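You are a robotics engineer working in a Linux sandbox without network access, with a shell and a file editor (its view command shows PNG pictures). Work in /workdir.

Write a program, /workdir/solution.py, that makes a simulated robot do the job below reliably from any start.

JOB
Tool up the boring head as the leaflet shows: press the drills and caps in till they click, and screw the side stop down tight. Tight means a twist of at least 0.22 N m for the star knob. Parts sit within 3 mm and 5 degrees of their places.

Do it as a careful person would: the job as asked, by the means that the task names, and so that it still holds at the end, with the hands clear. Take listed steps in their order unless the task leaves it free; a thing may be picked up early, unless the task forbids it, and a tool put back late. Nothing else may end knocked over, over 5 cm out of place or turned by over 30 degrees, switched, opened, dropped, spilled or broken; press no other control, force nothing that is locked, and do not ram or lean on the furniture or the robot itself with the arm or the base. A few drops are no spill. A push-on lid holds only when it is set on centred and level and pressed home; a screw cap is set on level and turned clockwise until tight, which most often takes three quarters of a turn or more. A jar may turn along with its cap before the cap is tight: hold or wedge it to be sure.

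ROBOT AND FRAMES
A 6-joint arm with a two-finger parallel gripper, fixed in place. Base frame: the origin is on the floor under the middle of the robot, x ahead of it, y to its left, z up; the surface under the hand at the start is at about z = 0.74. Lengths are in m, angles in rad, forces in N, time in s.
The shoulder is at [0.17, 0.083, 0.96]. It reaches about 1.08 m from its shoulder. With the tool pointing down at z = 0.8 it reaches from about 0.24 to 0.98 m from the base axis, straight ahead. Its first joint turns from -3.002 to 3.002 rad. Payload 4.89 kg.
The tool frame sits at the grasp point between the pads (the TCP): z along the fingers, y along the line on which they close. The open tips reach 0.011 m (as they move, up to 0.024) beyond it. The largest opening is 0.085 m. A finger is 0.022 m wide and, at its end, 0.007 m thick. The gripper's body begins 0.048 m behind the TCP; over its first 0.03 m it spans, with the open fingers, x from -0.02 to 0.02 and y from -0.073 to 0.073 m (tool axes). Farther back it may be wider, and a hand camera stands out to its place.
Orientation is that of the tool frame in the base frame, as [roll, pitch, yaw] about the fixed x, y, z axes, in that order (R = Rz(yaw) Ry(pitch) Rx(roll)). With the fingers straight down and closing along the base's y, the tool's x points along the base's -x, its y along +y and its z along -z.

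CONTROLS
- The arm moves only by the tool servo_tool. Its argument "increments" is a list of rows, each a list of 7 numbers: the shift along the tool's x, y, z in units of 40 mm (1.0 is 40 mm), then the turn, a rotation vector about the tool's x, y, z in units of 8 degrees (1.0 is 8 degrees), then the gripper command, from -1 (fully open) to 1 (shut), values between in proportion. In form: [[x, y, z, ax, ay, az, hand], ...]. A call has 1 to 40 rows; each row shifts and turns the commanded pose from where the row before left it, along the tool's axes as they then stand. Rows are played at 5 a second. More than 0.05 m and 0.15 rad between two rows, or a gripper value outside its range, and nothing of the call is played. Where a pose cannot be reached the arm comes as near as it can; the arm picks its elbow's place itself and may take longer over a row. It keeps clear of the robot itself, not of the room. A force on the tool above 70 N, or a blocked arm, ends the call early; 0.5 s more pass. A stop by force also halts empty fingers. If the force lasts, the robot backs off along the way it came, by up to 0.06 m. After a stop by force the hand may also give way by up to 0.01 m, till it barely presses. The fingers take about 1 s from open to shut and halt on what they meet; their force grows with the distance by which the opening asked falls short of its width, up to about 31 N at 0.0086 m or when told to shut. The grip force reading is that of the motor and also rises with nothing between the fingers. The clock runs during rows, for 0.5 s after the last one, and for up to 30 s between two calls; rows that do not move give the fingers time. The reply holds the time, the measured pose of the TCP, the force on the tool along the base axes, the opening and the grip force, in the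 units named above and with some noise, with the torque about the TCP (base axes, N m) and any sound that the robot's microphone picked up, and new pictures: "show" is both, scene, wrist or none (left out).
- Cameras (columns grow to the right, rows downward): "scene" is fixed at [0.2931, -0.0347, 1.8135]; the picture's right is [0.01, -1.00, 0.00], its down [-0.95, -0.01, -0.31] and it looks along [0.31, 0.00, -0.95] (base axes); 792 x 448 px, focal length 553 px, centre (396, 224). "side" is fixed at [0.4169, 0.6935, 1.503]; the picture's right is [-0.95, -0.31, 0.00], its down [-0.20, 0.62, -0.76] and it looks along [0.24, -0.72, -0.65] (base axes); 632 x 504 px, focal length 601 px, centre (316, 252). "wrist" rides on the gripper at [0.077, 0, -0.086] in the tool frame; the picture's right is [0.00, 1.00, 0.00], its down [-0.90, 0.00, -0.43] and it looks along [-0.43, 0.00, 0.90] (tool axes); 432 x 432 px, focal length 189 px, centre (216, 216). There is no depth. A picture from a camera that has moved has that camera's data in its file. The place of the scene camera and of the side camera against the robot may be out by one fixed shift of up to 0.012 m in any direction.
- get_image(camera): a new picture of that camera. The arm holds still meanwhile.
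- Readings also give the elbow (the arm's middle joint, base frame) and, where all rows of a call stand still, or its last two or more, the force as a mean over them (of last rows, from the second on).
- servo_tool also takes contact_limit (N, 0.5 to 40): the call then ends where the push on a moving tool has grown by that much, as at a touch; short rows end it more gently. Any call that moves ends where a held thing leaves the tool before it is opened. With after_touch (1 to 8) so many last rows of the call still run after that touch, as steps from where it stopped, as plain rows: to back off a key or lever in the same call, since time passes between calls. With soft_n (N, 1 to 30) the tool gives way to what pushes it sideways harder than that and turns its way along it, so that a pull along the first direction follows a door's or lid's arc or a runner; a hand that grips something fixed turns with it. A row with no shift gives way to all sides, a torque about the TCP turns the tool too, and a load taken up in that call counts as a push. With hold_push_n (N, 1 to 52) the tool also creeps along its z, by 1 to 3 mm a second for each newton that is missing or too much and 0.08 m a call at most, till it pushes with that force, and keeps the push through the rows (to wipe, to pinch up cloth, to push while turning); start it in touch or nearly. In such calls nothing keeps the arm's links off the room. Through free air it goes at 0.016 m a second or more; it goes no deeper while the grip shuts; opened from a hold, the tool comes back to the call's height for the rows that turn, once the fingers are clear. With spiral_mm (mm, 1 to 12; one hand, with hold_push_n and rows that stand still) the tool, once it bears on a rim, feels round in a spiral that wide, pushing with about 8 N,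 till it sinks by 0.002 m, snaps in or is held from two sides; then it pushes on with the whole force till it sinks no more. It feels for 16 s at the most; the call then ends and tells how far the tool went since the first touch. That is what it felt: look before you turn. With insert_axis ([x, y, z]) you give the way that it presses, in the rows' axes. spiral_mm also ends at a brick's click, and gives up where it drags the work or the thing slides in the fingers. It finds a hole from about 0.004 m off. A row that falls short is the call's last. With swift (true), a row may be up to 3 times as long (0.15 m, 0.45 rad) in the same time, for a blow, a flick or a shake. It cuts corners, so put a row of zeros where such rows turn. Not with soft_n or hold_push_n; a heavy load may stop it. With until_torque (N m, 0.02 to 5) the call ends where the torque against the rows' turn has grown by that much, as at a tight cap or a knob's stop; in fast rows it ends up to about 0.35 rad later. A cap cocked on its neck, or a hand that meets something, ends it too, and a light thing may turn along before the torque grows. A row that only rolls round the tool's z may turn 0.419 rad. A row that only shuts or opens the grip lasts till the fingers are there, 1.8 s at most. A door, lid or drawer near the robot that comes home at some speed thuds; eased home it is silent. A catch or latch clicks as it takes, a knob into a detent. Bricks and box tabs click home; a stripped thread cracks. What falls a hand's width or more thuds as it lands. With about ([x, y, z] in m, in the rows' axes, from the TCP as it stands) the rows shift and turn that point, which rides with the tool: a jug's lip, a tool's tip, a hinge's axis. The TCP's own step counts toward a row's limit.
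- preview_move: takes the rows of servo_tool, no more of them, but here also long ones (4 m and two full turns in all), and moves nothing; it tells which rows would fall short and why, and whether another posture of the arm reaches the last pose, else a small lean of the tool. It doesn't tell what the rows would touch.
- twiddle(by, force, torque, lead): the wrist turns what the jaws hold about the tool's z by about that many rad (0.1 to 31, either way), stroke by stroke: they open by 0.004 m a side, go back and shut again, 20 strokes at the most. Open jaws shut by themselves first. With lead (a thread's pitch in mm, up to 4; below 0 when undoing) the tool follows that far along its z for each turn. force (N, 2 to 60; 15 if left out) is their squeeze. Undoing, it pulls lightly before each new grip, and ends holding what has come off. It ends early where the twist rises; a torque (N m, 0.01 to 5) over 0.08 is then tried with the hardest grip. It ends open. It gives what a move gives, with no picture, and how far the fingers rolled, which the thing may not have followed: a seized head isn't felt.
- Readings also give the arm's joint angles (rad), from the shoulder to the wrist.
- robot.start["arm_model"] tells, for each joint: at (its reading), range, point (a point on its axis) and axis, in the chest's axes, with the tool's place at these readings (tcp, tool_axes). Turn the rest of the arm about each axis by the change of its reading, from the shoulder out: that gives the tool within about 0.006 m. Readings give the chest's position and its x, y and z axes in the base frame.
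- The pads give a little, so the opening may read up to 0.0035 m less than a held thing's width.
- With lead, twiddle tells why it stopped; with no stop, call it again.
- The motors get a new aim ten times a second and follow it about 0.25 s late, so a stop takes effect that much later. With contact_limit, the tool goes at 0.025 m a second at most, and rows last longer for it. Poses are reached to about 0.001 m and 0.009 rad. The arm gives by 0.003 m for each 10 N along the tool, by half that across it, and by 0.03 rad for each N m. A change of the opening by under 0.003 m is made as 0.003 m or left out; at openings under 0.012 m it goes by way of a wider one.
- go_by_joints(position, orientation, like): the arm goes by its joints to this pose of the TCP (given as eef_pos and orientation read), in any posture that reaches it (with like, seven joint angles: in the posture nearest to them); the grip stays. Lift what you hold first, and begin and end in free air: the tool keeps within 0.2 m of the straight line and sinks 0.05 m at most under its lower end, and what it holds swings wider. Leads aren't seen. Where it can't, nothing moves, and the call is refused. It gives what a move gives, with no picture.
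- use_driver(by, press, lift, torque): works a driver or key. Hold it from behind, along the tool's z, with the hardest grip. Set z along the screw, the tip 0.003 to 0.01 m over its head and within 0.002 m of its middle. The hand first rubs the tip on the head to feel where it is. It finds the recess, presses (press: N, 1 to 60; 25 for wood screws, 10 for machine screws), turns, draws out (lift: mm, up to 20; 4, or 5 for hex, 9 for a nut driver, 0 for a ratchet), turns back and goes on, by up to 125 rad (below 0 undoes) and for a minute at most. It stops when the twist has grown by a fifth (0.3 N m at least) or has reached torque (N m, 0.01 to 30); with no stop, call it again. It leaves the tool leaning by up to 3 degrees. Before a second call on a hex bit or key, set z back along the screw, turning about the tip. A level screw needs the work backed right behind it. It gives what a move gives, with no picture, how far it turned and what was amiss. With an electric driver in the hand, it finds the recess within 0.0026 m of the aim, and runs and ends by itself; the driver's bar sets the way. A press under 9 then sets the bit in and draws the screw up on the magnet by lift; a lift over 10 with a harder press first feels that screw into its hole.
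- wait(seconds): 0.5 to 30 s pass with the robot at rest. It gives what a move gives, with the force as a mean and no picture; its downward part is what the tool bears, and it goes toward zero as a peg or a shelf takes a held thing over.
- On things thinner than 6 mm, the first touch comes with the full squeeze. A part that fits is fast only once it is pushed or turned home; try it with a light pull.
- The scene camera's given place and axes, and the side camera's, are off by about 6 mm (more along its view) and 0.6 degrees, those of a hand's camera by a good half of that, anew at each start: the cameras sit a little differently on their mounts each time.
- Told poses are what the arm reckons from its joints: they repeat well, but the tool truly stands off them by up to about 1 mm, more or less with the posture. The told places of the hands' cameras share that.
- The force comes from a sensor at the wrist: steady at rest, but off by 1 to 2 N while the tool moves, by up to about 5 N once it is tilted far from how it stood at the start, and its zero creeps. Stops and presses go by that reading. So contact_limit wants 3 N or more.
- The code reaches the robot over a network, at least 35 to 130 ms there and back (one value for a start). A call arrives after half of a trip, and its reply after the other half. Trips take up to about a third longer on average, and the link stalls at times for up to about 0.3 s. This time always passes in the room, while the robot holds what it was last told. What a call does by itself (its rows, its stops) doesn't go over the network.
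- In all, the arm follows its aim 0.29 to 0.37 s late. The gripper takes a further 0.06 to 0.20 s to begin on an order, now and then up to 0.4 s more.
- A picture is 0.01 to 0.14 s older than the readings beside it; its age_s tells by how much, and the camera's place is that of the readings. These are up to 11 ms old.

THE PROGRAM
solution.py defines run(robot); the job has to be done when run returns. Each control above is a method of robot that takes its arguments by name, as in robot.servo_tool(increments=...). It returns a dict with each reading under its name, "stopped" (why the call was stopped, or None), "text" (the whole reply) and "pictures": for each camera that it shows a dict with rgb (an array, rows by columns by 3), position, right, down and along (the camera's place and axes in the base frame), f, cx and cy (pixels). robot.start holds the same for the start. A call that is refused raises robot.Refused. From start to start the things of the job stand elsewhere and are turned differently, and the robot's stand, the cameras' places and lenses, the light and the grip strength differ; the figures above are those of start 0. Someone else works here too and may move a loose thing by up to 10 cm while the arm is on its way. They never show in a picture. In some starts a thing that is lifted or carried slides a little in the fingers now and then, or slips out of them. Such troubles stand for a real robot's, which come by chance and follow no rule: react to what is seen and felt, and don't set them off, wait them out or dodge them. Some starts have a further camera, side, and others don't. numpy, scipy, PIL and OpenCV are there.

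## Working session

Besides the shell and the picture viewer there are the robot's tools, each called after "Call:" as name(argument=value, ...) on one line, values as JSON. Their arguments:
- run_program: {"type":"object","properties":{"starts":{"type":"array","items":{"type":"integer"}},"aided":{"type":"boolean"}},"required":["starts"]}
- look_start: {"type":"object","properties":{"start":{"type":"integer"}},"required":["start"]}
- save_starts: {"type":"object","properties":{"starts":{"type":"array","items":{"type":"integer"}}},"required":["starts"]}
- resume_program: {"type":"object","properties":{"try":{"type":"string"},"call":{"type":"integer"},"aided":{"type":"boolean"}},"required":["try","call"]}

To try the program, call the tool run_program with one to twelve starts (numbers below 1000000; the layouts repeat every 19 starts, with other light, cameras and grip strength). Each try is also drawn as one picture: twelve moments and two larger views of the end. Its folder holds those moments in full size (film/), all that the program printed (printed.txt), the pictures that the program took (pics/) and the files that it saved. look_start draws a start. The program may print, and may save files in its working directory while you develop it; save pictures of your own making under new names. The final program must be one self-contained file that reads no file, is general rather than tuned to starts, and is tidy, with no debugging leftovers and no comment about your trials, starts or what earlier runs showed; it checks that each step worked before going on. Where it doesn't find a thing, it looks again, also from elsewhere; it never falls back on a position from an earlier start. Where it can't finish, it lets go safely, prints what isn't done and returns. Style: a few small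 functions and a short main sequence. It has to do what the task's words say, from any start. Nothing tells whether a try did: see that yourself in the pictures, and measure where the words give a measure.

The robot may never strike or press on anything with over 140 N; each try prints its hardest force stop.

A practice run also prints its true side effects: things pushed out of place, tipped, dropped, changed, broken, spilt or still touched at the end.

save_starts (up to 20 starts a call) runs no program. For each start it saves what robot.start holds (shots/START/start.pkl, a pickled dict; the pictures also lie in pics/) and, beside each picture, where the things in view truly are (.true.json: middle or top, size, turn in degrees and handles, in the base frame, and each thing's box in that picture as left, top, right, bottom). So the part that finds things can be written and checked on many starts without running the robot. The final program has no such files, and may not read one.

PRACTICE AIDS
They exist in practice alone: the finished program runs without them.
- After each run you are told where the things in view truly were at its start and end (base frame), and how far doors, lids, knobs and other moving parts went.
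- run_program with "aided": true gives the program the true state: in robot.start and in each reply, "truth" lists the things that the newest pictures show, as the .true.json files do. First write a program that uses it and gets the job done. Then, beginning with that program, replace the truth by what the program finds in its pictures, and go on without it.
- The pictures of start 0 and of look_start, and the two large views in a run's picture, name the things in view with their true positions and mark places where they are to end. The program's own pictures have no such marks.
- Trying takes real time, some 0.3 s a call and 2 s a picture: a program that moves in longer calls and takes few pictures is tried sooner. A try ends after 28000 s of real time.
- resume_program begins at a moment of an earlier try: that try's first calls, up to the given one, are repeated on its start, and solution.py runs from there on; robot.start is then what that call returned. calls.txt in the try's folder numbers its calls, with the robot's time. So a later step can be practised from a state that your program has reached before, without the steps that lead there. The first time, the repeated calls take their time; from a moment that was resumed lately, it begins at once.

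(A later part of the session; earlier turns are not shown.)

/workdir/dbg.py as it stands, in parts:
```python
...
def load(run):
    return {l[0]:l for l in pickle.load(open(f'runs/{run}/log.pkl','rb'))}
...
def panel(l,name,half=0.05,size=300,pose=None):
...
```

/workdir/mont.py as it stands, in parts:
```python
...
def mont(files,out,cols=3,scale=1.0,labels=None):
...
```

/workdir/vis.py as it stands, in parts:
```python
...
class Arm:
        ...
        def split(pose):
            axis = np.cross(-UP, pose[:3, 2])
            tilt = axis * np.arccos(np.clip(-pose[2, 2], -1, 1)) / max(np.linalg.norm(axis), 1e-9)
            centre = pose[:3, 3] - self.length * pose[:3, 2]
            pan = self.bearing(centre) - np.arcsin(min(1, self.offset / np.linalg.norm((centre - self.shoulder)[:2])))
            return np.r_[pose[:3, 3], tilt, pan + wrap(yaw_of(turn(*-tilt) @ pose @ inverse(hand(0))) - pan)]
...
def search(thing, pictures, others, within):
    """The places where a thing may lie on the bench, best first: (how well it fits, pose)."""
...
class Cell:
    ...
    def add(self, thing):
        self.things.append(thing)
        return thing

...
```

```bash
cd /workdir; for s in 1 3 6 9; do echo "== $s"; grep -n -B7 -A4 "left the tool\|passed its limit" runs/012_start$s/dev.txt | grep -v "^[0-9]*-<\|TROUBLE\|Trying" | cut -c1-210; done
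```

```text
== 1
77-  49 servo n=13  t=101 p=[0.8993, -0.2508, 0.8597] err=[-1.7, 0.0, -1.3] a=0.005 gap=34.9 F=[0, 0, 1]  
78-> still_there medium orange drill
79-  50 pic wrist
81-  51 servo n=2 {'contact_limit': 8} t=105 p=[0.9014, -0.2503, 0.7888] err=[0.4, 0.5, -0.2] a=0.007 gap=34.9 F=[-1, 0, 1]  
82-  52 servo n=1  t=106 p=[0.9013, -0.2506, 0.789] err=[0.3, 0.2, -0.0] a=0.008 gap=18.7 F=[-1, -1, 1]  
83-  53 servo n=1  t=107 p=[0.9016, -0.2505, 0.824] err=[0.6, 0.3, -0.0] a=0.006 gap=18.7 F=[-1, 0, -1]   T:inhand err tool[0.2, -0.3, 0.0] tilt 0 yaw -90.0
84:  54 servo n=19  t=111 p=[0.8048, 0.0835, 0.891] err=[-70.3, -26.0, -2.7] a=0.065 gap=0.0 F=[-1, 0, 0] row 15: the held thing left the tool; the commanded pose is now the measured one thud T:inhand err tool[
87-> recover 
88-  55 servo n=1 {'contact_limit': 15} t=113 p=[0.8047, 0.0834, 0.9209] err=[-0.1, -0.1, -0.1] a=0.003 gap=0.0 F=[0, 0, -1]   T:inhand err tool[-20.0, 22.6, 168.0] tilt 90 yaw 8.0
89-  56 servo n=9  t=116 p=[0.8528, 0.0888, 0.8865] err=[0.1, 0.0, -0.2] a=0.005 gap=0.0 F=[0, 0, 0]  
90-  57 pic wrist
--
211-  134 servo n=22  t=245 p=[0.8964, -0.3319, 0.8599] err=[-3.1, 0.4, -1.1] a=0.005 gap=34.9 F=[-2, 0, 0]  
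212-> still_there thin black drill
213-  135 pic wrist
215-  136 servo n=2 {'contact_limit': 8} t=249 p=[0.8995, -0.3316, 0.7903] err=[0.0, 0.7, -0.5] a=0.005 gap=34.9 F=[-1, 0, 0]  
216-  137 servo n=1  t=251 p=[0.8994, -0.3316, 0.7904] err=[-0.1, 0.7, -0.4] a=0.005 gap=18.7 F=[-2, 0, 0]  
217-  138 servo n=1  t=252 p=[0.9001, -0.3324, 0.8246] err=[0.6, -0.1, -1.2] a=0.005 gap=18.7 F=[-2, 0, 0]   T:inhand err tool[-0.5, 0.1, 0.3] tilt 1 yaw -90.0
218:  139 servo n=29  t=257 p=[0.8065, -0.0285, 0.8875] err=[-67.5, -38.3, -7.6] a=0.278 gap=0.0 F=[-1, -1, 0] row 23: the held thing left the tool; the commanded pose is now the measured one thud T:inhand err 
221-> recover 
222-  140 servo n=1 {'contact_limit': 15} t=259 p=[0.8062, -0.0282, 0.9177] err=[-0.3, 0.3, 0.2] a=0.001 gap=0.0 F=[-1, 0, -1]   T:inhand err tool[68.6, 83.1, 156.5] tilt 90 yaw 65.0
223-  141 servo n=15  t=263 p=[0.9115, -0.0322, 0.9] err=[0.3, -0.0, -0.1] a=0.002 gap=0.0 F=[-1, 0, 0]  
224-  142 pic wrist
--
422-  257 servo n=9  t=479 p=[0.8983, -0.3749, 0.831] err=[-0.1, 0.4, 0.2] a=0.002 gap=35.6 F=[-2, 0, -1]  
423-> still_there second cap
424-  258 pic wrist
426-  259 servo n=2 {'contact_limit': 8} t=482 p=[0.8982, -0.375, 0.791] err=[-0.2, 0.3, 0.2] a=0.002 gap=35.6 F=[-2, 0, 0]  
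427-  260 servo n=1  t=483 p=[0.8986, -0.3762, 0.7912] err=[0.2, -0.9, 0.4] a=0.002 gap=19.4 F=[-2, -1, 0]  
428-  261 servo n=1  t=484 p=[0.8983, -0.3753, 0.8257] err=[-0.1, 0.0, -0.1] a=0.002 gap=19.4 F=[-2, -1, -1]   T:inhand err tool[0.9, -1.8, 0.3] tilt 0 yaw -155.0
429:  262 servo n=24  t=490 p=[0.8448, -0.0206, 0.8951] err=[-30.4, 0.7, -0.8] a=0.003 gap=0.0 F=[-2, 0, 0] row 23: the held thing left the tool; the commanded pose is now the measured one thud T:inhand err too
432-> recover 
433-  263 servo n=1 {'contact_limit': 15} t=492 p=[0.8448, -0.021, 0.9251] err=[0.0, -0.4, 0.0] a=0.001 gap=0.0 F=[-1, 0, -1]   T:inhand err tool[-80.5, -5.0, 98.7] tilt 0 yaw -70.0
434-  264 servo n=14  t=496 p=[0.8349, -0.0202, 0.869] err=[0.1, 0.5, 0.2] a=0.005 gap=0.0 F=[0, 0, -1]  
435-  265 pic wrist
== 3
29-  21 servo n=21  t=45 p=[0.9008, 0.3899, 0.8605] err=[0.7, -0.5, -0.5] a=0.005 gap=34.7 F=[1, -1, 1]  
30-> still_there thick black drill
31-  22 pic wrist
33-  23 servo n=2 {'contact_limit': 8} t=49 p=[0.9, 0.3904, 0.7911] err=[-0.1, 0.0, 0.3] a=0.004 gap=34.7 F=[0, -1, 1]  
34-  24 servo n=1  t=50 p=[0.9, 0.3904, 0.7911] err=[-0.1, 0.0, 0.3] a=0.004 gap=18.9 F=[0, -2, 1]  
35-  25 servo n=1  t=51 p=[0.8997, 0.3905, 0.8256] err=[-0.4, 0.1, -0.2] a=0.004 gap=18.9 F=[0, -1, -1]   T:inhand err tool[-0.1, 1.6, 0.5] tilt 0 yaw -90.0
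36:  26 servo n=12  t=54 p=[0.8127, 0.2174, 0.8949] err=[-62.0, -18.6, -0.3] a=0.005 gap=0.0 F=[0, 0, 0] row 10: the held thing left the tool; the commanded pose is now the measured one thud T:inhand err tool[5
39-> recover 
40-  27 servo n=1 {'contact_limit': 15} t=56 p=[0.8129, 0.2176, 0.925] err=[0.2, 0.2, 0.1] a=0.002 gap=0.0 F=[1, -1, 0]   T:inhand err tool[60.0, -7.8, 161.9] tilt 93 yaw 10.0
41-  28 servo n=9  t=58 p=[0.8595, 0.2315, 0.8867] err=[0.2, 0.5, -0.0] a=0.002 gap=0.0 F=[0, 0, 0]  
42-  29 pic wrist
--
364-  188 pic wrist
365-> refit side stop
368-  189 servo n=2 {'contact_limit': 8} t=369 p=[0.6321, 0.3172, 0.7643] err=[-0.0, 0.0, -0.3] a=0.004 gap=60.5 F=[0, 1, 1]  
369-  190 servo n=1  t=370 p=[0.6321, 0.3172, 0.7645] err=[-0.0, 0.0, -0.1] a=0.004 gap=44.1 F=[0, 0, 1]  
370-  191 servo n=1  t=371 p=[0.6322, 0.3172, 0.7991] err=[0.1, 0.0, -0.5] a=0.004 gap=44.1 F=[0, 0, -1]   T:inhand err tool[0.9, 1.2, 0.6] tilt 0 yaw -159.0
371:  192 servo n=18  t=374 p=[0.6705, 0.1479, 0.8305] err=[-204.9, 188.4, -42.1] a=0.693 gap=0.0 F=[-1, 0, 0] row 8: the held thing left the tool; the commanded pose is now the measured one  T:inhand err tool[
374-> recover 
375-  193 servo n=1 {'contact_limit': 15} t=376 p=[0.6705, 0.1479, 0.8606] err=[0.0, 0.0, 0.1] a=0.004 gap=0.0 F=[0, 1, -1]   T:inhand err tool[-21.3, 90.6, 95.7] tilt 0 yaw -137.0
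376-  194 servo n=7  t=378 p=[0.7175, 0.1596, 0.8864] err=[0.1, 0.3, -0.3] a=0.005 gap=0.0 F=[0, 1, -1]  
377-  195 pic wrist
== 6
157-  95 servo n=18  t=201 p=[0.8485, -0.3363, 0.8611] err=[-1.3, -0.0, 0.1] a=0.009 gap=34.7 F=[0, 0, 0]  
158-> still_there thin black drill
159-  96 pic wrist
161-  97 servo n=2 {'contact_limit': 8} t=205 p=[0.8508, -0.3353, 0.7887] err=[1.0, 1.0, -0.3] a=0.005 gap=34.7 F=[0, 0, 0]  
162-  98 servo n=1  t=206 p=[0.8507, -0.3354, 0.7889] err=[0.9, 0.9, -0.1] a=0.005 gap=18.9 F=[0, 0, 0]  
163-  99 servo n=1  t=207 p=[0.8502, -0.3352, 0.8237] err=[0.4, 1.1, -0.3] a=0.005 gap=12.3 F=[0, 0, -1]   T:inhand err tool[-4.1, 3.1, 31.8] tilt 8 yaw -114.0
164:  100 servo n=16  t=208 p=[0.7859, -0.3076, 0.8243] err=[-39.5, -320.4, -69.2] a=0.010 gap=0.0 F=[0, 0, -1] row 4: the held thing left the tool; the commanded pose is now the measured one  T:inhand err tool
167-> recover 
168-  101 servo n=1 {'contact_limit': 15} t=210 p=[0.7859, -0.3077, 0.8549] err=[0.0, -0.1, 0.6] a=0.000 gap=0.0 F=[0, 0, -1]   T:inhand err tool[-56.1, 42.1, 66.3] tilt 0 yaw -140.0
169-  102 servo n=7  t=212 p=[0.8306, -0.3266, 0.8865] err=[0.2, -0.1, -0.2] a=0.004 gap=0.0 F=[0, 0, -1]  
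170-  103 pic wrist
== 9
100-> take medium black drill
101-  63 servo n=14  t=130 p=[0.9481, 0.3263, 0.8601] err=[0.3, -0.7, -0.9] a=0.003 gap=34.8 F=[0, 0, 1]  
102-> still_there medium black drill
103-  64 pic wrist
105-  65 servo n=2 {'contact_limit': 8} t=134 p=[0.9481, 0.3272, 0.7906] err=[0.3, 0.2, -0.2] a=0.003 gap=34.8 F=[0, 0, 1]  
106-  66 servo n=1  t=135 p=[0.9481, 0.3272, 0.7906] err=[0.3, 0.2, -0.2] a=0.003 gap=18.7 F=[0, -1, 1]  
107:  67 servo n=1  t=136 p=[0.9481, 0.3272, 0.8256] err=[0.3, 0.2, -0.2] a=0.003 gap=7.7 F=[0, -1, 0] row 1: the held thing left the tool; the commanded pose is now the measured one  T:inhand err tool[7.8, -0.
108:  68 servo n=18  t=138 p=[0.8824, 0.3008, 0.8267] err=[-42.4, 405.4, -69.0] a=1.047 gap=0.0 F=[0, 0, 1] row 4: the held thing left the tool; the commanded pose is now the measured one  T:inhand err tool[-60
111-> recover 
112-  69 servo n=1 {'contact_limit': 15} t=140 p=[0.8825, 0.3008, 0.8568] err=[0.1, 0.0, 0.1] a=0.000 gap=0.0 F=[0, 0, 0]   T:inhand err tool[-53.9, -9.9, 79.4] tilt 0 yaw -103.0
113-  70 servo n=4  t=141 p=[0.9532, 0.3273, 0.9156] err=[-0.4, 0.5, -0.3] a=0.006 gap=0.0 F=[0, 0, 0]  
114-  71 pic wrist
--
343-> recover 
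344-  179 servo n=1 {'contact_limit': 15} t=332 p=[0.8202, -0.1762, 0.8372] err=[-0.4, 0.0, -0.4] a=0.000 gap=36.1 F=[0, -1, 1]  
345-SKIPPED second cap three tries failed
346-> bring side stop
347-> locate side stop
348:  180 servo n=32  t=340 p=[0.9421, 0.3228, 0.817] err=[-24.8, 3.9, -3.4] a=0.067 gap=37.6 F=[-6, 0, 2] row 32: the force on the tool passed its limit at 78 N (the readings are from after the stop); the comm
352-> recover 
353-  181 servo n=1 {'contact_limit': 15} t=342 p=[0.941, 0.322, 0.8464] err=[-1.1, -0.8, -0.6] a=0.013 gap=36.1 F=[-1, 0, 0]  
354-> bring side stop
355-> locate side stop
```

```bash
cd /workdir && cat > slides.py <<'E'
import sys,re,glob,numpy as np
for d in sorted(glob.glob(f'runs/{sys.argv[1]}_start*')):
    print('==',d); part='';last=None; 
    for l in open(d+'/dev.txt'):
        if l.startswith('> take'): part=l[7:].strip(); last=None
        m=re.search(r'T:inhand err tool\[(.*?)\] tilt (\S+) yaw (\S+)',l)
        if m and ' pic ' not in l:
            e=np.array([float(x) for x in m.group(1).split(',')])
            if (last is None and np.abs(e).max()>2.5) or (last is not None and np.abs(e-last).max()>1.8 and np.abs(last).max()<25):
                print(part,'|',re.sub(r'p=\[.*?\] ','',l.strip())[:230].replace('; the commanded pose is now the measured one',''), '| before',last)
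            last=e
E
python slides.py 012
```

```text
== runs/012_start0
medium orange drill | 56 servo n=22  t=113 err=[0.1, 0.1, -0.7] a=0.008 gap=18.7 F=[0, 0, -1]   T:inhand err tool[-0.5, -1.8, 2.2] tilt 1 yaw 2.0 | before [-1.4 -0.5 -0.1]
first cap | 113 servo n=1  t=220 err=[-0.6, 0.2, -0.4] a=0.005 gap=23.5 F=[0, 1, 0]   T:inhand err tool[3.6, -0.0, 0.5] tilt 90 yaw 18.0 | before None
first cap | 126 servo n=16  t=245 err=[-0.4, -0.0, 1.0] a=0.008 gap=19.5 F=[0, 0, -1]   T:inhand err tool[-1.0, -0.1, 3.2] tilt 2 yaw 169.0 | before [-1.2  0.9 -0.2]
side stop | 172 servo n=1  t=333 err=[-0.2, 0.3, -0.1] a=0.004 gap=52.5 F=[0, 0, -1]   T:inhand err tool[-0.6, 0.5, -2.2] tilt 0 yaw -90.0 | before [-0.5  0.2 -0.2]
== runs/012_start1
medium orange drill | 54 servo n=19  t=111 err=[-70.3, -26.0, -2.7] a=0.065 gap=0.0 F=[-1, 0, 0] row 15: the held thing left the tool thud T:inhand err tool[-20.1, 23.0, 138.1] tilt 90 yaw 8.0 | before [ 0.2 -0.3  0. ]
thin orange drill | 125 servo n=12  t=228 err=[-0.6, 0.9, 0.7] a=0.007 gap=18.7 F=[0, 0, 0]   T:inhand err tool[1.5, -1.5, 1.4] tilt 0 yaw -93.0 | before [ 1.4 -1.8 -0.8]
thin orange drill | 128 servo n=1  t=233 err=[0.5, -0.8, 0.1] a=0.000 gap=26.6 F=[-1, 0, 0]   T:inhand err tool[1.0, -0.4, 2.1] tilt 0 yaw -93.0 | before [ 1.5 -2.2  2. ]
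thin black drill | 139 servo n=29  t=257 err=[-67.5, -38.3, -7.6] a=0.278 gap=0.0 F=[-1, -1, 0] row 23: the held thing left the tool thud T:inhand err tool[63.5, 84.3, 126.8] tilt 91 yaw 66.0 | before [-0.5  0.1  0.3]
first cap | 199 servo n=1  t=358 err=[0.1, 0.0, -0.7] a=0.004 gap=20.5 F=[-1, -1, 0]   T:inhand err tool[15.7, 0.3, -3.2] tilt 89 yaw 119.0 | before None
first cap | 203 servo n=1  t=368 err=[0.1, -0.2, 0.2] a=0.008 gap=28.4 F=[-1, 0, 0]   T:inhand err tool[13.9, -1.2, -2.0] tilt 90 yaw -134.0 | before [14.5  0.8 -3.1]
first cap | 215 servo n=1  t=389 err=[-0.2, 0.2, -0.2] a=0.005 gap=28.4 F=[-3, -2, -1]   T:inhand err tool[3.9, -2.5, 2.9] tilt 0 yaw -171.0 | before [ 0.5 -1.5 -0.7]
second cap | 241 servo n=1  t=447 err=[0.3, 0.5, 0.0] a=0.006 gap=28.4 F=[-2, -1, 0]   T:inhand err tool[1.0, -3.6, 0.6] tilt 90 yaw -90.0 | before [ 0.9 -0.5 -0.5]
second cap | 250 servo n=16  t=464 err=[0.3, -0.5, -0.3] a=0.003 gap=19.4 F=[-4, -1, -1]   T:inhand err tool[-0.7, -1.8, 1.8] tilt 2 yaw -169.0 | before [-0.2 -1.7 -0.5]
second cap | 255 servo n=1  t=476 err=[0.0, 0.0, 0.1] a=0.002 gap=27.7 F=[-3, -2, -1]   T:inhand err tool[1.3, -1.1, 3.4] tilt 0 yaw -155.0 | before [-0.8 -2.1  1.3]
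second cap | 262 servo n=24  t=490 err=[-30.4, 0.7, -0.8] a=0.003 gap=0.0 F=[-2, 0, 0] row 23: the held thing left the tool thud T:inhand err tool[-86.4, -5.2, 69.2] tilt 0 yaw -70.0 | before [ 0.9 -1.8  0.3]
== runs/012_start11
medium orange drill | 57 servo n=1  t=111 err=[-0.4, -1.0, 0.1] a=0.008 gap=27.6 F=[1, 0, 0]   T:inhand err tool[-0.9, -0.2, 0.2] tilt 0 yaw -16.0 | before [1.5 0.1 0.1]
first cap | 111 servo n=1  t=221 err=[0.4, 0.1, -0.5] a=0.006 gap=19.5 F=[1, 0, 0]   T:inhand err tool[3.4, -2.9, -0.2] tilt 89 yaw -110.0 | before None
first cap | 127 servo n=1  t=250 err=[0.1, 0.2, -0.3] a=0.005 gap=27.3 F=[1, 1, -1]   T:inhand err tool[3.8, 0.3, 2.7] tilt 0 yaw -169.0 | before [-0.2  0.3 -0.1]
second cap | 153 servo n=1  t=309 err=[-0.0, -0.4, -0.1] a=0.005 gap=27.9 F=[0, 1, 1]   T:inhand err tool[1.4, -4.9, 1.4] tilt 90 yaw -150.0 | before [ 1.3 -2.7  0.3]
second cap | 170 servo n=1  t=348 err=[-0.1, 0.3, 0.3] a=0.003 gap=28.5 F=[1, 0, -1]   T:inhand err tool[4.2, 1.2, 3.2] tilt 0 yaw 167.0 | before [0.9 0.3 0.9]
== runs/012_start16
thick orange drill | 43 servo n=1  t=88 err=[-0.8, -0.9, -0.2] a=0.001 gap=26.7 F=[0, 1, 0]   T:inhand err tool[0.0, 0.4, -0.0] tilt 0 yaw -150.0 | before [-2.   0.1  0.2]
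first cap | 115 servo n=1  t=238 err=[0.2, -0.0, -0.6] a=0.005 gap=28.5 F=[0, 1, 0]   T:inhand err tool[0.1, 2.4, 0.2] tilt 90 yaw 0.0 | before [ 0.3 -0.6 -0.8]
first cap | 127 servo n=1  t=264 err=[-0.1, -0.5, -0.2] a=0.003 gap=27.5 F=[0, 1, 0]   T:inhand err tool[3.4, -0.2, 3.4] tilt 0 yaw 160.0 | before [-0.1 -0.6 -0.2]
second cap | 153 servo n=1  t=322 err=[-0.1, -0.4, 0.3] a=0.006 gap=28.5 F=[0, 1, 0]   T:inhand err tool[-1.0, 2.0, 1.3] tilt 90 yaw 90.0 | before [-0.1 -1.1  0.1]
second cap | 165 servo n=1  t=343 err=[0.9, -0.2, -0.2] a=0.004 gap=27.2 F=[0, 1, 0]   T:inhand err tool[-42.2, -57.3, 77.0] tilt 88 yaw -139.0 | before [-0.1 -1.1 -0.1]
== runs/012_start2
first cap | 116 servo n=1  t=226 err=[-0.1, -0.5, 0.5] a=0.007 gap=28.4 F=[0, 0, 0]   T:inhand err tool[-2.9, 0.0, 4.9] tilt 0 yaw -134.0 | before [ 0.9 -0.7  0.2]
== runs/012_start3
thick black drill | 26 servo n=12  t=54 err=[-62.0, -18.6, -0.3] a=0.005 gap=0.0 F=[0, 0, 0] row 10: the held thing left the tool thud T:inhand err tool[53.6, -8.1, 132.4] tilt 93 yaw 10.0 | before [-0.1  1.6  0.5]
medium orange drill | 102 servo n=1  t=166 err=[0.2, -1.2, 0.1] a=0.001 gap=26.9 F=[-1, 0, 0]   T:inhand err tool[2.0, 1.4, 0.3] tilt 0 yaw -90.0 | before [-0.2  0.1  0.2]
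medium black drill | 113 servo n=18  t=187 err=[0.2, 0.5, 1.9] a=0.007 gap=18.9 F=[0, 0, 0]   T:inhand err tool[-0.9, -0.1, 0.4] tilt 0 yaw -30.0 | before [ 1.1  0.3 -0.3]
side stop | 192 servo n=18  t=374 err=[-204.9, 188.4, -42.1] a=0.693 gap=0.0 F=[-1, 0, 0] row 8: the held thing left the tool  T:inhand err tool[-21.4, 90.1, 66.0] tilt 0 yaw -137.0 | before [0.9 1.2 0.6]
== runs/012_start6
thin black drill | 99 servo n=1  t=207 err=[0.4, 1.1, -0.3] a=0.005 gap=12.3 F=[0, 0, -1]   T:inhand err tool[-4.1, 3.1, 31.8] tilt 8 yaw -114.0 | before None
first cap | 164 servo n=1  t=303 err=[0.2, 0.4, 0.3] a=0.006 gap=28.0 F=[0, 0, 0]   T:inhand err tool[-1.2, -1.8, 0.9] tilt 90 yaw -90.0 | before [-0.3  0.1 -1.1]
first cap | 176 servo n=1  t=322 err=[-0.2, 0.7, -0.7] a=0.003 gap=28.3 F=[1, 0, 0]   T:inhand err tool[3.3, -0.5, 2.7] tilt 0 yaw -148.0 | before [-0.2  0.7 -1. ]
second cap | 214 servo n=1  t=391 err=[0.2, -0.0, 0.4] a=0.006 gap=27.6 F=[1, 0, 0]   T:inhand err tool[3.9, 0.4, 3.9] tilt 0 yaw -166.0 | before [-0.5 -0.8 -0.5]
== runs/012_start9
medium orange drill | 57 servo n=1  t=119 err=[-0.6, -0.7, -0.4] a=0.012 gap=26.4 F=[0, -1, 1]   T:inhand err tool[-0.2, -0.5, 1.2] tilt 0 yaw 42.0 | before [2.  0.6 1.2]
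medium black drill | 67 servo n=1  t=136 err=[0.3, 0.2, -0.2] a=0.003 gap=7.7 F=[0, -1, 0] row 1: the held thing left the tool  T:inhand err tool[7.8, -0.2, 34.1] tilt 0 yaw -106.0 | before None
thin orange drill | 127 servo n=13  t=223 err=[-0.3, 0.3, 0.3] a=0.000 gap=18.7 F=[-1, 0, 0]   T:inhand err tool[0.9, -0.4, 2.3] tilt 0 yaw -93.0 | before [ 0.1  0.7 -0.2]
```

```bash
cd /workdir && grep -n -A22 "> bring second cap" runs/012_start0/dev.txt | head -40 | cut -c1-200; grep -n "TEXT" runs/012_start*/dev.txt | cut -c1-260 | head -20
```

```text
247:> bring second cap
248-> locate second cap
249-  147 servo n=18  t=281 p=[0.6632, -0.0786, 0.8558] err=[0.3, -0.4, -1.1] a=0.006 gap=0.0 F=[0, 0, -1]  
250-  148 pic wrist
251-> refit second cap
252-< refit 0.9202040411198401 [ 0.6103 -0.0712  0.75  ]
253-< locate  [ 0.6103 -0.0712  0.75  ]
254-> next_move second cap
255-< last=False leans 45 45 width 20.0 open 36.0 goal [0.7491 0.2023 0.752 ] cpu 2.1
256-> take second cap
257-  149 servo n=14  t=287 p=[0.5982, -0.0884, 0.8068] err=[0.1, -0.9, -0.9] a=0.007 gap=36.0 F=[-1, 0, 0]  
258-> still_there second cap
259-  150 pic wrist
260-< still_there False [ 0.6103 -0.0712  0.75  ]
261-< take TROUBLE the second cap is not where it was
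262-< bring TROUBLE the second cap is not where it was
263-Trying again: the second cap is not where it was.
264-> recover 
265-  151 servo n=1 {'contact_limit': 15} t=289 p=[0.598, -0.088, 0.8371] err=[-0.2, 0.4, 0.3] a=0.000 gap=36.0 F=[0, 0, -1]  
266:> bring second cap
267-> locate second cap
268-  152 servo n=14  t=292 p=[0.6613, -0.077, 0.8571] err=[-0.3, 0.8, 0.2] a=0.008 gap=36.0 F=[0, 1, 0]  
269-  153 pic wrist
270-> refit second cap
271-< refit 0.9203935456766495 [ 0.61   -0.0712  0.75  ]
272-< locate  [ 0.61   -0.0712  0.75  ]
273-> next_move second cap
274-< last=False leans 45 45 width 20.0 open 36.0 goal [0.7491 0.2023 0.752 ] cpu 2.2
275-> take second cap
276-  154 servo n=14  t=298 p=[0.5977, -0.0877, 0.8082] err=[-0.4, 0.1, 0.5] a=0.006 gap=36.0 F=[0, 1, 0]  
277-> still_there second cap
278-  155 pic wrist
279-< still_there False [ 0.61   -0.0712  0.75  ]
280-< take TROUBLE the second cap is not where it was
281-< bring TROUBLE the second cap is not where it was
282-Trying again: the second cap is not where it was.
283-> recover 
284-  156 servo n=1 {'contact_limit': 15} t=301 p=[0.5978, -0.0877, 0.8382] err=[0.1, 0.0, -0.0] a=0.000 gap=36.0 F=[0, 0, -1]  
285:> bring second cap
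286-> locate second cap
runs/012_start0/dev.txt:41:      TEXT time: 64.4 | eef_pos: [0.7234, 0.0897, 0.8447] | orientation: [-3.137, 0.021, -2.356] | wrist_force: [0.5, 0.9, -0.1] | mean force: [-0.46, 0.21, 5.58] | moment: [0.03, -0.02, -0.02] | finger_gap: 0.0187 | grip_force: 30.4
runs/012_start0/dev.txt:219:      TEXT time: 251.1 | eef_pos: [0.7294, 0.2021, 0.7839] | orientation: [-3.14, 0.971, -3.135] | wrist_force: [-0.8, 0.1, 0.4] | mean force: [-1.83, -0.17, 5.63] | moment: [-0.12, -0.13, 0.05] | finger_gap: 0.0195 | grip_force: 31
runs/012_start1/dev.txt:176:      TEXT time: 210.4 | eef_pos: [0.8747, -0.0539, 0.8454] | orientation: [-3.136, 0.209, -1.571] | wrist_force: [-0.9, -0.3, 0.6] | mean force: [-3.18, 0.89, 5.51] | moment: [0.1, -0.16, -0.05] | finger_gap: 0.0187 | grip_force: 3
runs/012_start1/dev.txt:412:      TEXT time: 472.7 | eef_pos: [0.8797, -0.3775, 0.7869] | orientation: [3.138, 0.799, 3.14] | wrist_force: [-2.4, -1.8, 1.0] | mean force: [-3.61, -0.69, 6.24] | moment: [0.17, -0.35, 0.21] | finger_gap: 0.0194 | grip_force: 34.
runs/012_start2/dev.txt:298:      TEXT time: 302.4 | eef_pos: [0.8747, -0.1392, 0.8225] | orientation: [-3.136, -0.004, 1.574] | wrist_force: [-0.3, 0.3, 1.2] | mean force: [0.69, 0.73, 4.88] | moment: [0.03, -0.11, 0.03] | finger_gap: 0.044 | grip_force: 41.3
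runs/012_start3/dev.txt:224:      TEXT time: 251.7 | eef_pos: [0.8755, 0.1111, 0.843] | orientation: [-3.129, -0.001, -2.091] | wrist_force: [0.6, 0.0, 1.1] | mean force: [-0.66, 0.17, 6.33] | moment: [0.04, 0.03, 0.02] | finger_gap: 0.0189 | grip_force: 39.3 
runs/012_start6/dev.txt:65:      TEXT time: 104.3 | eef_pos: [0.8253, -0.0847, 0.844] | orientation: [-3.138, -0.028, 1.828] | wrist_force: [-6.9, 9.0, 10.0] | mean force: [0.8, -0.76, 5.99] | moment: [0.24, 0.13, 0.01] | finger_gap: 0.0189 | grip_force: 40.3 
runs/012_start6/dev.txt:117:      TEXT time: 163.9 | eef_pos: [0.8253, -0.0526, 0.8447] | orientation: [3.138, 0.005, -2.099] | wrist_force: [0.2, -0.1, 0.3] | mean force: [0.36, -0.06, 6.29] | moment: [-0.02, 0.01, -0.03] | finger_gap: 0.0189 | grip_force: 39
runs/012_start6/dev.txt:376:      TEXT time: 415.9 | eef_pos: [0.8254, -0.0197, 0.8446] | orientation: [3.137, -0.014, -2.1] | wrist_force: [-0.5, -0.1, 0.9] | mean force: [0.97, -0.12, 6.13] | moment: [-0.01, -0.02, 0.0] | finger_gap: 0.0199 | grip_force: 39.
```

```bash
cd /workdir && for s in 0 2 3 9; do grep -n -B1 "still_there False" runs/012_start$s/dev.txt | grep pic | head -6 | tr '\n' ' '; echo; done; python - <<'E'
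from dbg import *
ims=[];lab=[]
import re
for s in (0,2,3,9,11,16):
    run=f'012_start{s}'; L=load(run); lines=open(f'runs/{run}/dev.txt').read().split('\n')
    seen=set()
    for i,l in enumerate(lines):
        if l.startswith('< still_there False'):
            n=int(lines[i-1].split()[0]); name=lines[i-2][14:].strip()
            if name in seen: continue
            seen.add(name)
            ims+=panel(L[n],name,0.04); lab+=[f'{s}:{n}',name]
mont.mont(ims,'v/a.png',6,0.9,lab)
E
```

```text
259-  150 pic wrist 278-  155 pic wrist 297-  160 pic wrist 
228-  135 pic wrist 247-  140 pic wrist 266-  145 pic wrist 
242-  152 pic wrist 262-  158 pic wrist 282-  164 pic wrist 302-  169 pic wrist 321-  174 pic wrist 340-  179 pic wrist 
242-  153 pic wrist 261-  158 pic wrist 280-  163 pic wrist 300-  168 pic wrist 319-  173 pic wrist 338-  178 pic wrist 
```

View /workdir/v/a.png

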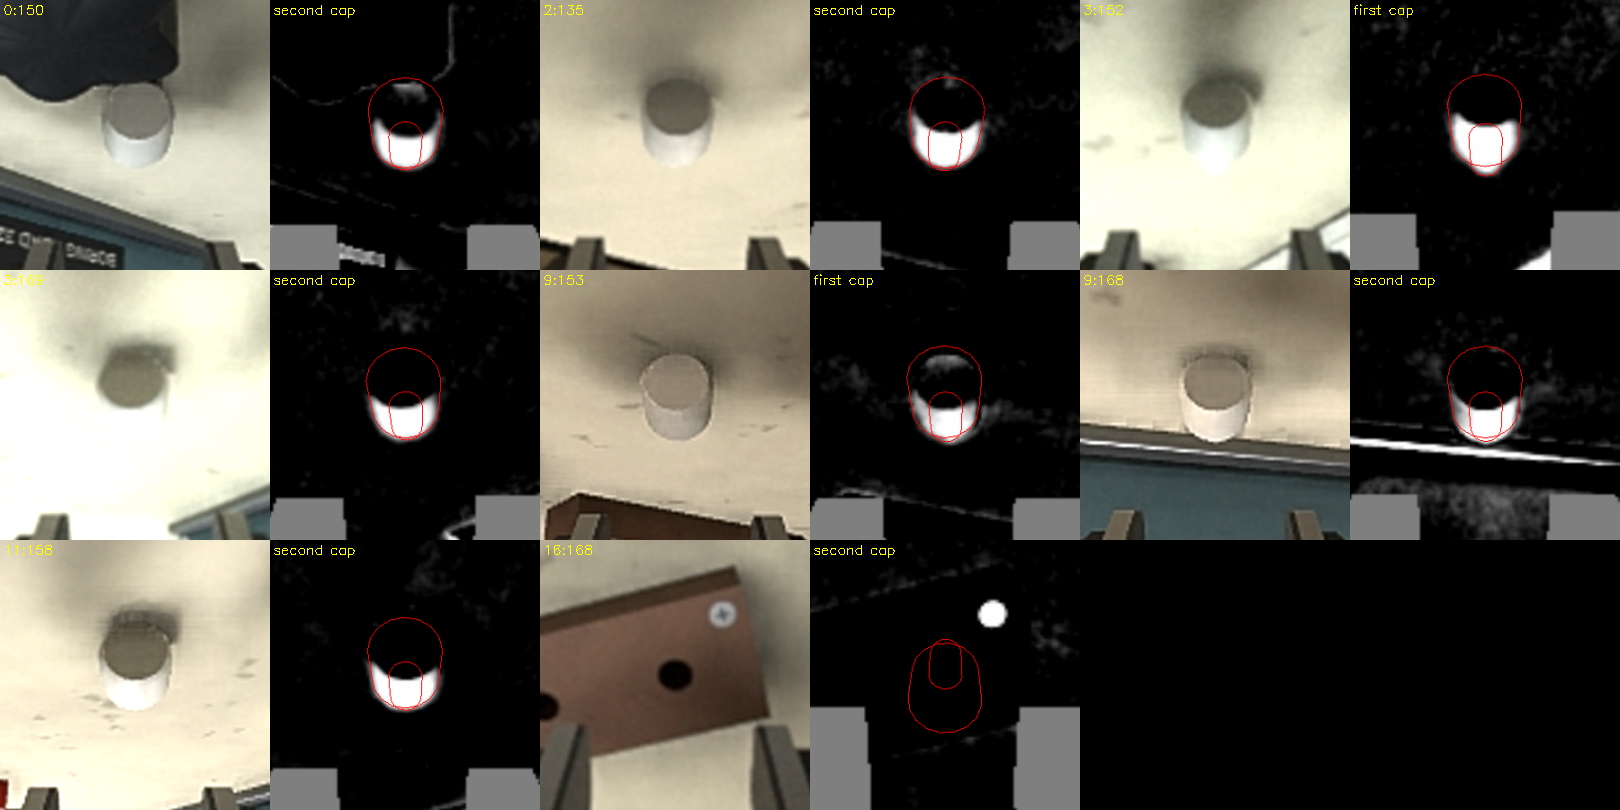

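```bash
cd /workdir && python - <<'E'
from dbg import *
ims=[];lab=[]
for s,ns in ((1,(57,142,265)),(3,(29,195)),(6,(103,))):
    L=load(f'012_start{s}')
    for n in ns: ims.append(L[n][2]['rgb'][:,:,::-1].copy()); lab.append(f'{s}:{n}')
mont.mont(ims,'v/a.png',3,1.3,lab)
E
sed -n '/^> take second cap/,$p' runs/012_start16/dev.txt | grep -v "^[<>]" | sed -n 1,26p | cut -c1-220; grep -n "< survey" runs/012_start9/dev.txt | cut -c1-300; sed -n 346,356p runs/012_start9/dev.txt | cut -c1-200;  grep -n -A12 "> bring first cap" runs/012_start1/dev.txt | cut -c1-200 | head -30
```

```text
  145 servo n=10  t=307 p=[0.9716, 0.0893, 0.8085] err=[-0.5, -0.3, -0.2] a=0.004 gap=36.0 F=[0, 1, 0]  
  146 pic wrist
  147 servo n=1 {'contact_limit': 8} t=310 p=[0.9721, 0.0902, 0.7689] err=[0.3, 0.5, 0.2] a=0.004 gap=36.0 F=[0, 0, 1]  
  148 servo n=1  t=312 p=[0.9721, 0.0901, 0.7691] err=[0.3, 0.4, 0.4] a=0.004 gap=20.0 F=[0, 0, 1]  
  149 servo n=1  t=313 p=[0.9717, 0.0902, 0.8034] err=[-0.1, 0.5, -0.3] a=0.004 gap=20.0 F=[0, 1, 0]   T:inhand err tool[-0.0, -0.2, 0.3] tilt 90 yaw 142.0
  150 servo n=21  t=318 p=[0.6799, 0.1481, 0.8197] err=[-0.0, -0.2, -0.2] a=0.003 gap=20.0 F=[0, 1, 0]   T:inhand err tool[-0.3, -1.2, -0.4] tilt 90 yaw 102.0
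  151 pic wrist T:inhand err tool[-0.3, -1.2, -0.4] tilt 90 yaw 100.0
  152 servo n=2 {'contact_limit': 8} t=320 p=[0.6799, 0.148, 0.7702] err=[-0.0, -0.3, 0.3] a=0.001 gap=20.0 F=[0, 1, 0]   T:inhand err tool[-0.1, -1.1, 0.1] tilt 90 yaw 95.0
  153 servo n=1  t=322 p=[0.6798, 0.1479, 0.7702] err=[-0.1, -0.4, 0.3] a=0.006 gap=28.5 F=[0, 1, 0]   T:inhand err tool[-1.0, 2.0, 1.3] tilt 90 yaw 90.0
  154 servo n=2  t=323 p=[0.6799, 0.1479, 0.8101] err=[-0.0, -0.4, 0.2] a=0.006 gap=28.5 F=[0, 1, 0]  
  155 servo n=5  t=324 p=[0.727, 0.161, 0.8279] err=[-0.7, -0.1, 0.2] a=0.004 gap=28.5 F=[0, 0, 0]  
  156 pic wrist
  157 servo n=7  t=328 p=[0.6931, 0.1498, 0.8094] err=[-0.4, 0.1, 0.4] a=0.004 gap=36.5 F=[1, 1, -1]  
  158 pic wrist
  159 servo n=2 {'contact_limit': 8} t=331 p=[0.6933, 0.1497, 0.7686] err=[-0.2, -0.0, -0.4] a=0.006 gap=36.5 F=[0, 0, 0]  
  160 servo n=1  t=333 p=[0.6933, 0.1497, 0.7686] err=[-0.2, -0.0, -0.4] a=0.005 gap=19.5 F=[1, 0, 0]  
  161 servo n=1  t=334 p=[0.6936, 0.1495, 0.8037] err=[0.1, -0.2, -0.3] a=0.006 gap=19.5 F=[1, 0, -1]   T:inhand err tool[-0.7, -0.6, -0.4] tilt 90 yaw 90.0
  162 servo n=22  t=339 p=[0.8836, -0.1914, 0.8371] err=[0.2, 0.3, 0.7] a=0.004 gap=19.5 F=[0, 1, 0]   T:inhand err tool[0.1, -0.8, -0.5] tilt 0 yaw 139.0
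  163 pic wrist T:inhand err tool[0.1, -0.8, -0.5] tilt 0 yaw 139.0
  164 servo n=2 {'contact_limit': 8} t=342 p=[0.8843, -0.1919, 0.7862] err=[0.9, -0.2, -0.2] a=0.004 gap=19.5 F=[0, 2, 0]   T:inhand err tool[-0.1, -1.1, -0.1] tilt 0 yaw 139.0
  165 servo n=1  t=343 p=[0.8843, -0.1919, 0.7862] err=[0.9, -0.2, -0.2] a=0.004 gap=27.2 F=[0, 1, 0]   T:inhand err tool[-42.2, -57.3, 77.0] tilt 88 yaw -139.0
  166 servo n=2  t=344 p=[0.884, -0.1919, 0.8257] err=[0.6, -0.2, -0.7] a=0.005 gap=27.2 F=[0, 1, 0]  
  167 servo n=11  t=347 p=[0.8997, -0.2013, 0.8293] err=[0.2, -0.3, 0.3] a=0.007 gap=36.5 F=[0, 1, 0]  
  168 pic wrist
Trying again: the second cap is not where it was.
  169 servo n=1 {'contact_limit': 15} t=349 p=[0.8988, -0.2008, 0.8597] err=[-0.9, 0.5, 0.4] a=0.001 gap=36.5 F=[0, 1, 0]  
22:< survey [ 0.9248 -0.022   0.7411] -0.0018083391830928386 [('head', [0.0, -27.5]), ('leaflet', [236.2, -279.8]), ('set-up card', [244.6, 222.5]), ('rack', [26.0, -343.3]), ('rack', [25.6, 287.5]), ('side stop', [107.4, 326.3]), ('star knob', [-56.7, -16.7]), ('first cap', [-124.5, 173.4]), ('seco
> bring side stop
> locate side stop
  180 servo n=32  t=340 p=[0.9421, 0.3228, 0.817] err=[-24.8, 3.9, -3.4] a=0.067 gap=37.6 F=[-6, 0, 2] row 32: the force on the tool passed its limit at 78 N (the readings are from after the stop); th
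< locate TROUBLE the arm did not get there: stopped in row 32: the force on the tool passed its limit at 78 N (the readings are from after the stop); the commanded pose is now the measured one
< bring TROUBLE the arm did not get there: stopped in row 32: the force on the tool passed its limit at 78 N (the readings are from after the stop); the commanded pose is now the measured one
Trying again: the arm did not get there: stopped in row 32: the force on the tool passed its limit at 78 N (the readings are from after the stop); the commanded pose is now the measured one.
> recover 
  181 servo n=1 {'contact_limit': 15} t=342 p=[0.941, 0.322, 0.8464] err=[-1.1, -0.8, -0.6] a=0.013 gap=36.1 F=[-1, 0, 0]  
> bring side stop
> locate side stop
  182 servo n=2  t=343 p=[0.9656, 0.3177, 0.8211] err=[-1.3, -1.2, 0.7] a=0.010 gap=36.1 F=[-1, 0, 0]  
292:> bring first cap
293-> locate first cap
294-  193 servo n=25  t=338 p=[0.9678, 0.2032, 0.8157] err=[-1.6, 0.6, -0.7] a=0.008 gap=0.0 F=[-1, -1, -1]  
295-  194 pic wrist
296-> refit first cap
297-< refit 0.9476048855932977 [0.9842 0.2678 0.75  ]
298-< locate  [0.9842 0.2678 0.75  ]
299-> next_move first cap
300-< last=False leans 12 12 width 33.2 open 49.2 goal [ 0.6597 -0.1808  0.7507] cpu 8.2
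301-> take first cap
302-  195 servo n=21  t=352 p=[0.9779, 0.2688, 0.8078] err=[-1.6, 0.8, 0.0] a=0.002 gap=49.3 F=[-2, 0, -1]  
303-> still_there first cap
304-  196 pic wrist
```

View /workdir/v/a.png

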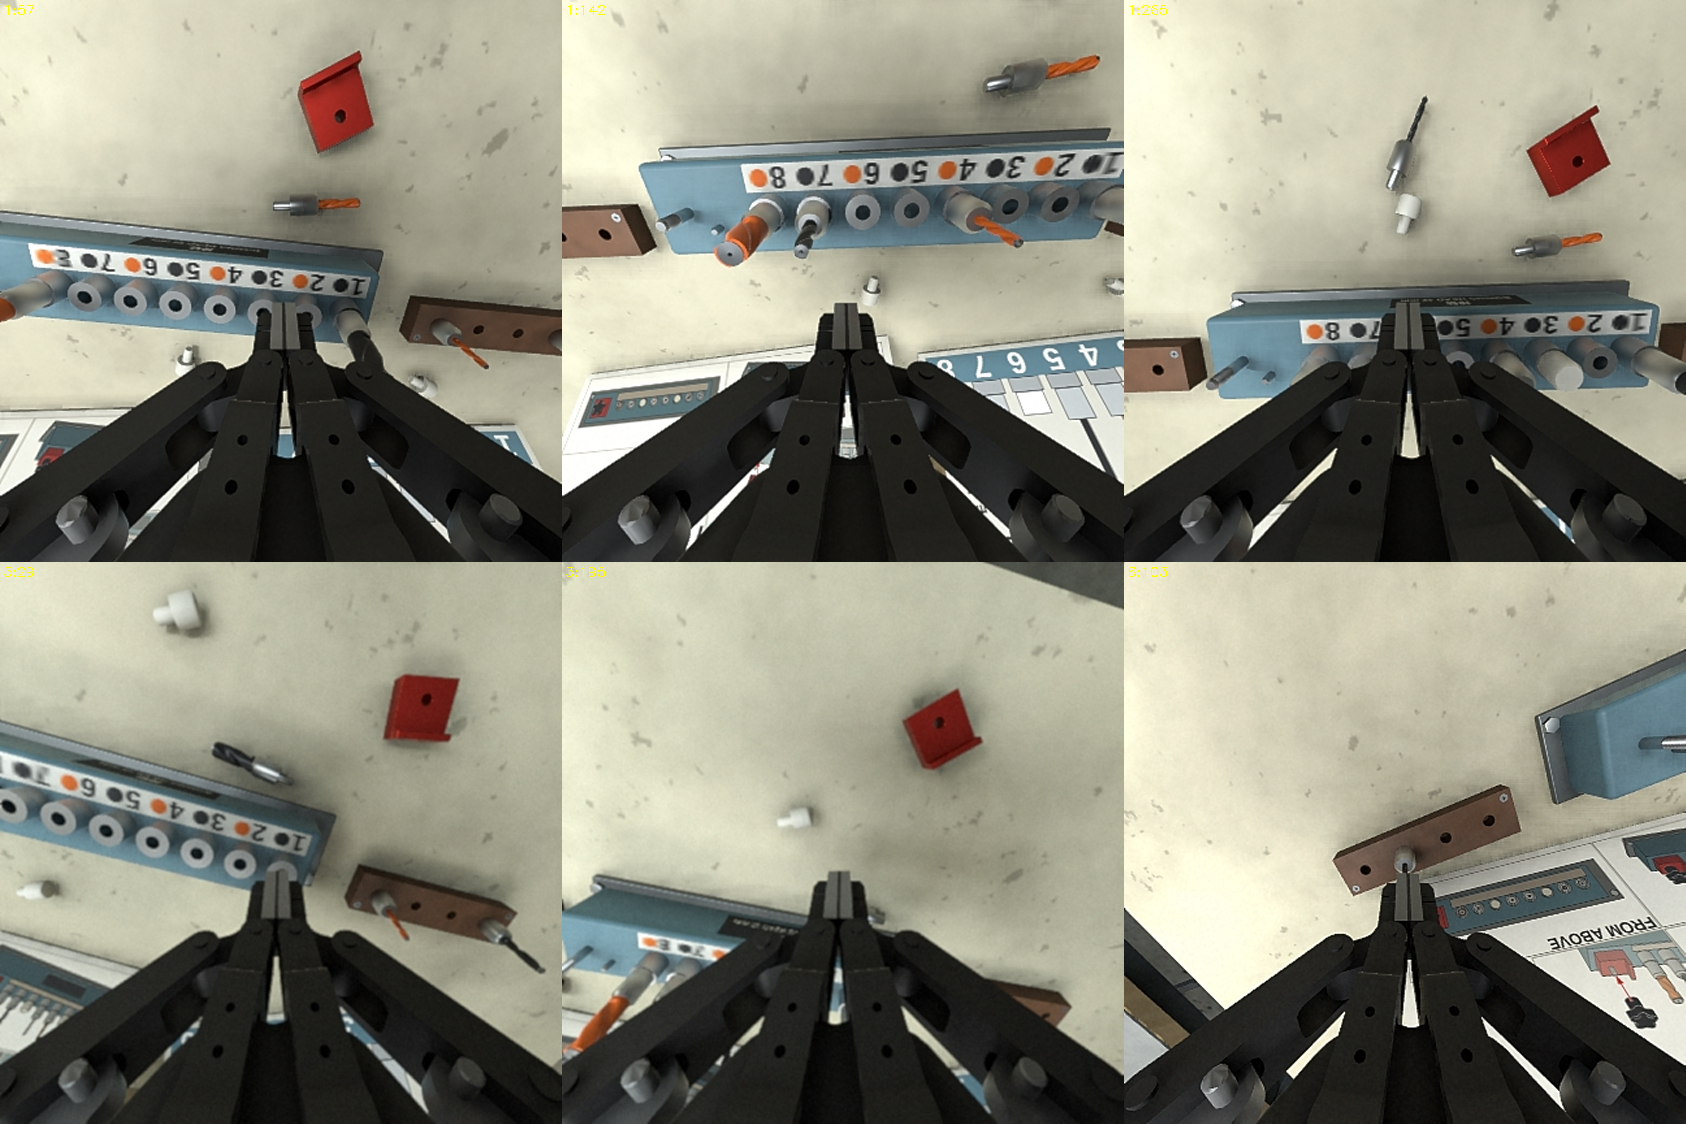

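```bash
cd /workdir && grep -n "< locate\|< next_move\|< last\|< survey" runs/012_start16/dev.txt | cut -c1-420 | tail -16; python - <<'E'
from dbg import *
L=load('012_start16')
for n in sorted(L):
    if n>100: print(n,[(np.round(t['centre'],3).tolist(),t['tilt'],t['yaw']) for t in L[n][9] if 'cap' in t['name']])
ims=[L[n][2]['rgb'][:,:,::-1].copy() for n in (158,163,168)]
mont.mont(ims,'v/a.png',3,1.3,['158','163','168'])
E
```

```text
197:< locate  [0.6761 0.1496 0.75  ]
199:< last=False leans 35 55 width 20.0 open 36.0 goal [ 0.8995 -0.201   0.752 ] cpu 1.6
217:< locate  [ 0.8995 -0.201   0.763 ]
219:< last=True leans 0 0 width 19.8 open 35.8 goal [0.8744 0.1267 0.8018] cpu 0.1
245:< locate  [0.9695 0.0858 0.75  ]
247:< last=False leans 12 12 width 20.0 open 36.0 goal [0.6588 0.1483 0.7508] cpu 8.3
269:< locate  [0.6749 0.1498 0.75  ]
271:< last=False leans 35 55 width 20.0 open 36.0 goal [ 0.8995 -0.201   0.752 ] cpu 1.3
289:< locate  [ 0.8995 -0.201   0.763 ]
291:< last=True leans 0 0 width 19.8 open 35.8 goal [0.8745 0.0307 0.8018] cpu 0.1
312:< locate  [ 1.0307 -0.358   0.75  ]
314:< next_move TROUBLE there is no way to grip the second cap
325:< locate  [ 1.0309 -0.3581  0.75  ]
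327:< next_move TROUBLE there is no way to grip the second cap
339:< locate  [0.7194 0.3003 0.754 ]
341:< last=True leans 0 0 width 44.0 open 60.0 goal [ 0.8747 -0.0953  0.7988] cpu 0.0
106 [([0.97, 0.085, 0.75], 90, -123.0), ([0.978, 0.004, 0.75], 90, -155.0)]
108 [([0.97, 0.085, 0.75], 90, -123.0), ([0.978, 0.004, 0.75], 90, -155.0)]
113 [([0.97, 0.085, 0.75], 90, -123.0), ([0.674, 0.149, 0.802], 90, -101.0)]
118 [([0.97, 0.085, 0.75], 90, -123.0), ([0.677, 0.149, 0.75], 90, 0.0)]
120 [([0.97, 0.085, 0.75], 90, -123.0), ([0.677, 0.149, 0.75], 90, 0.0)]
125 [([0.97, 0.085, 0.75], 90, -123.0), ([0.899, -0.202, 0.82], 2, 158.0)]
130 [([0.97, 0.085, 0.75], 90, -123.0), ([0.9, -0.202, 0.763], 0, 160.0)]
135 [([0.97, 0.085, 0.75], 90, -123.0), ([0.876, 0.126, 0.867], 0, 69.0)]
144 [([0.97, 0.085, 0.75], 90, -123.0), ([0.875, 0.126, 0.817], 0, 69.0)]
146 [([0.97, 0.085, 0.75], 90, -123.0), ([0.875, 0.126, 0.817], 0, 69.0)]
151 [([0.675, 0.147, 0.801], 90, 100.0), ([0.875, 0.126, 0.817], 0, 69.0)]
156 [([0.676, 0.15, 0.75], 90, 90.0), ([0.875, 0.126, 0.817], 0, 69.0)]
158 [([0.676, 0.15, 0.75], 90, 90.0), ([0.875, 0.126, 0.817], 0, 69.0)]
163 [([0.899, -0.201, 0.819], 0, 139.0), ([0.875, 0.126, 0.817], 0, 69.0)]
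168 [([1.031, -0.359, 0.75], 90, -126.0), ([0.875, 0.126, 0.817], 0, 69.0)]
171 [([1.031, -0.359, 0.75], 90, -126.0), ([0.875, 0.126, 0.817], 0, 69.0)]
173 [([1.031, -0.359, 0.75], 90, -126.0), ([0.875, 0.126, 0.817], 0, 69.0)]
176 [([1.031, -0.359, 0.75], 90, -126.0), ([0.875, 0.126, 0.817], 0, 69.0)]
179 [([1.031, -0.359, 0.75], 90, -126.0), ([0.875, 0.126, 0.817], 0, 69.0)]
181 [([1.031, -0.359, 0.75], 90, -126.0), ([0.875, 0.126, 0.817], 0, 69.0)]
186 [([1.031, -0.359, 0.75], 90, -126.0), ([0.875, 0.126, 0.817], 0, 69.0)]
```

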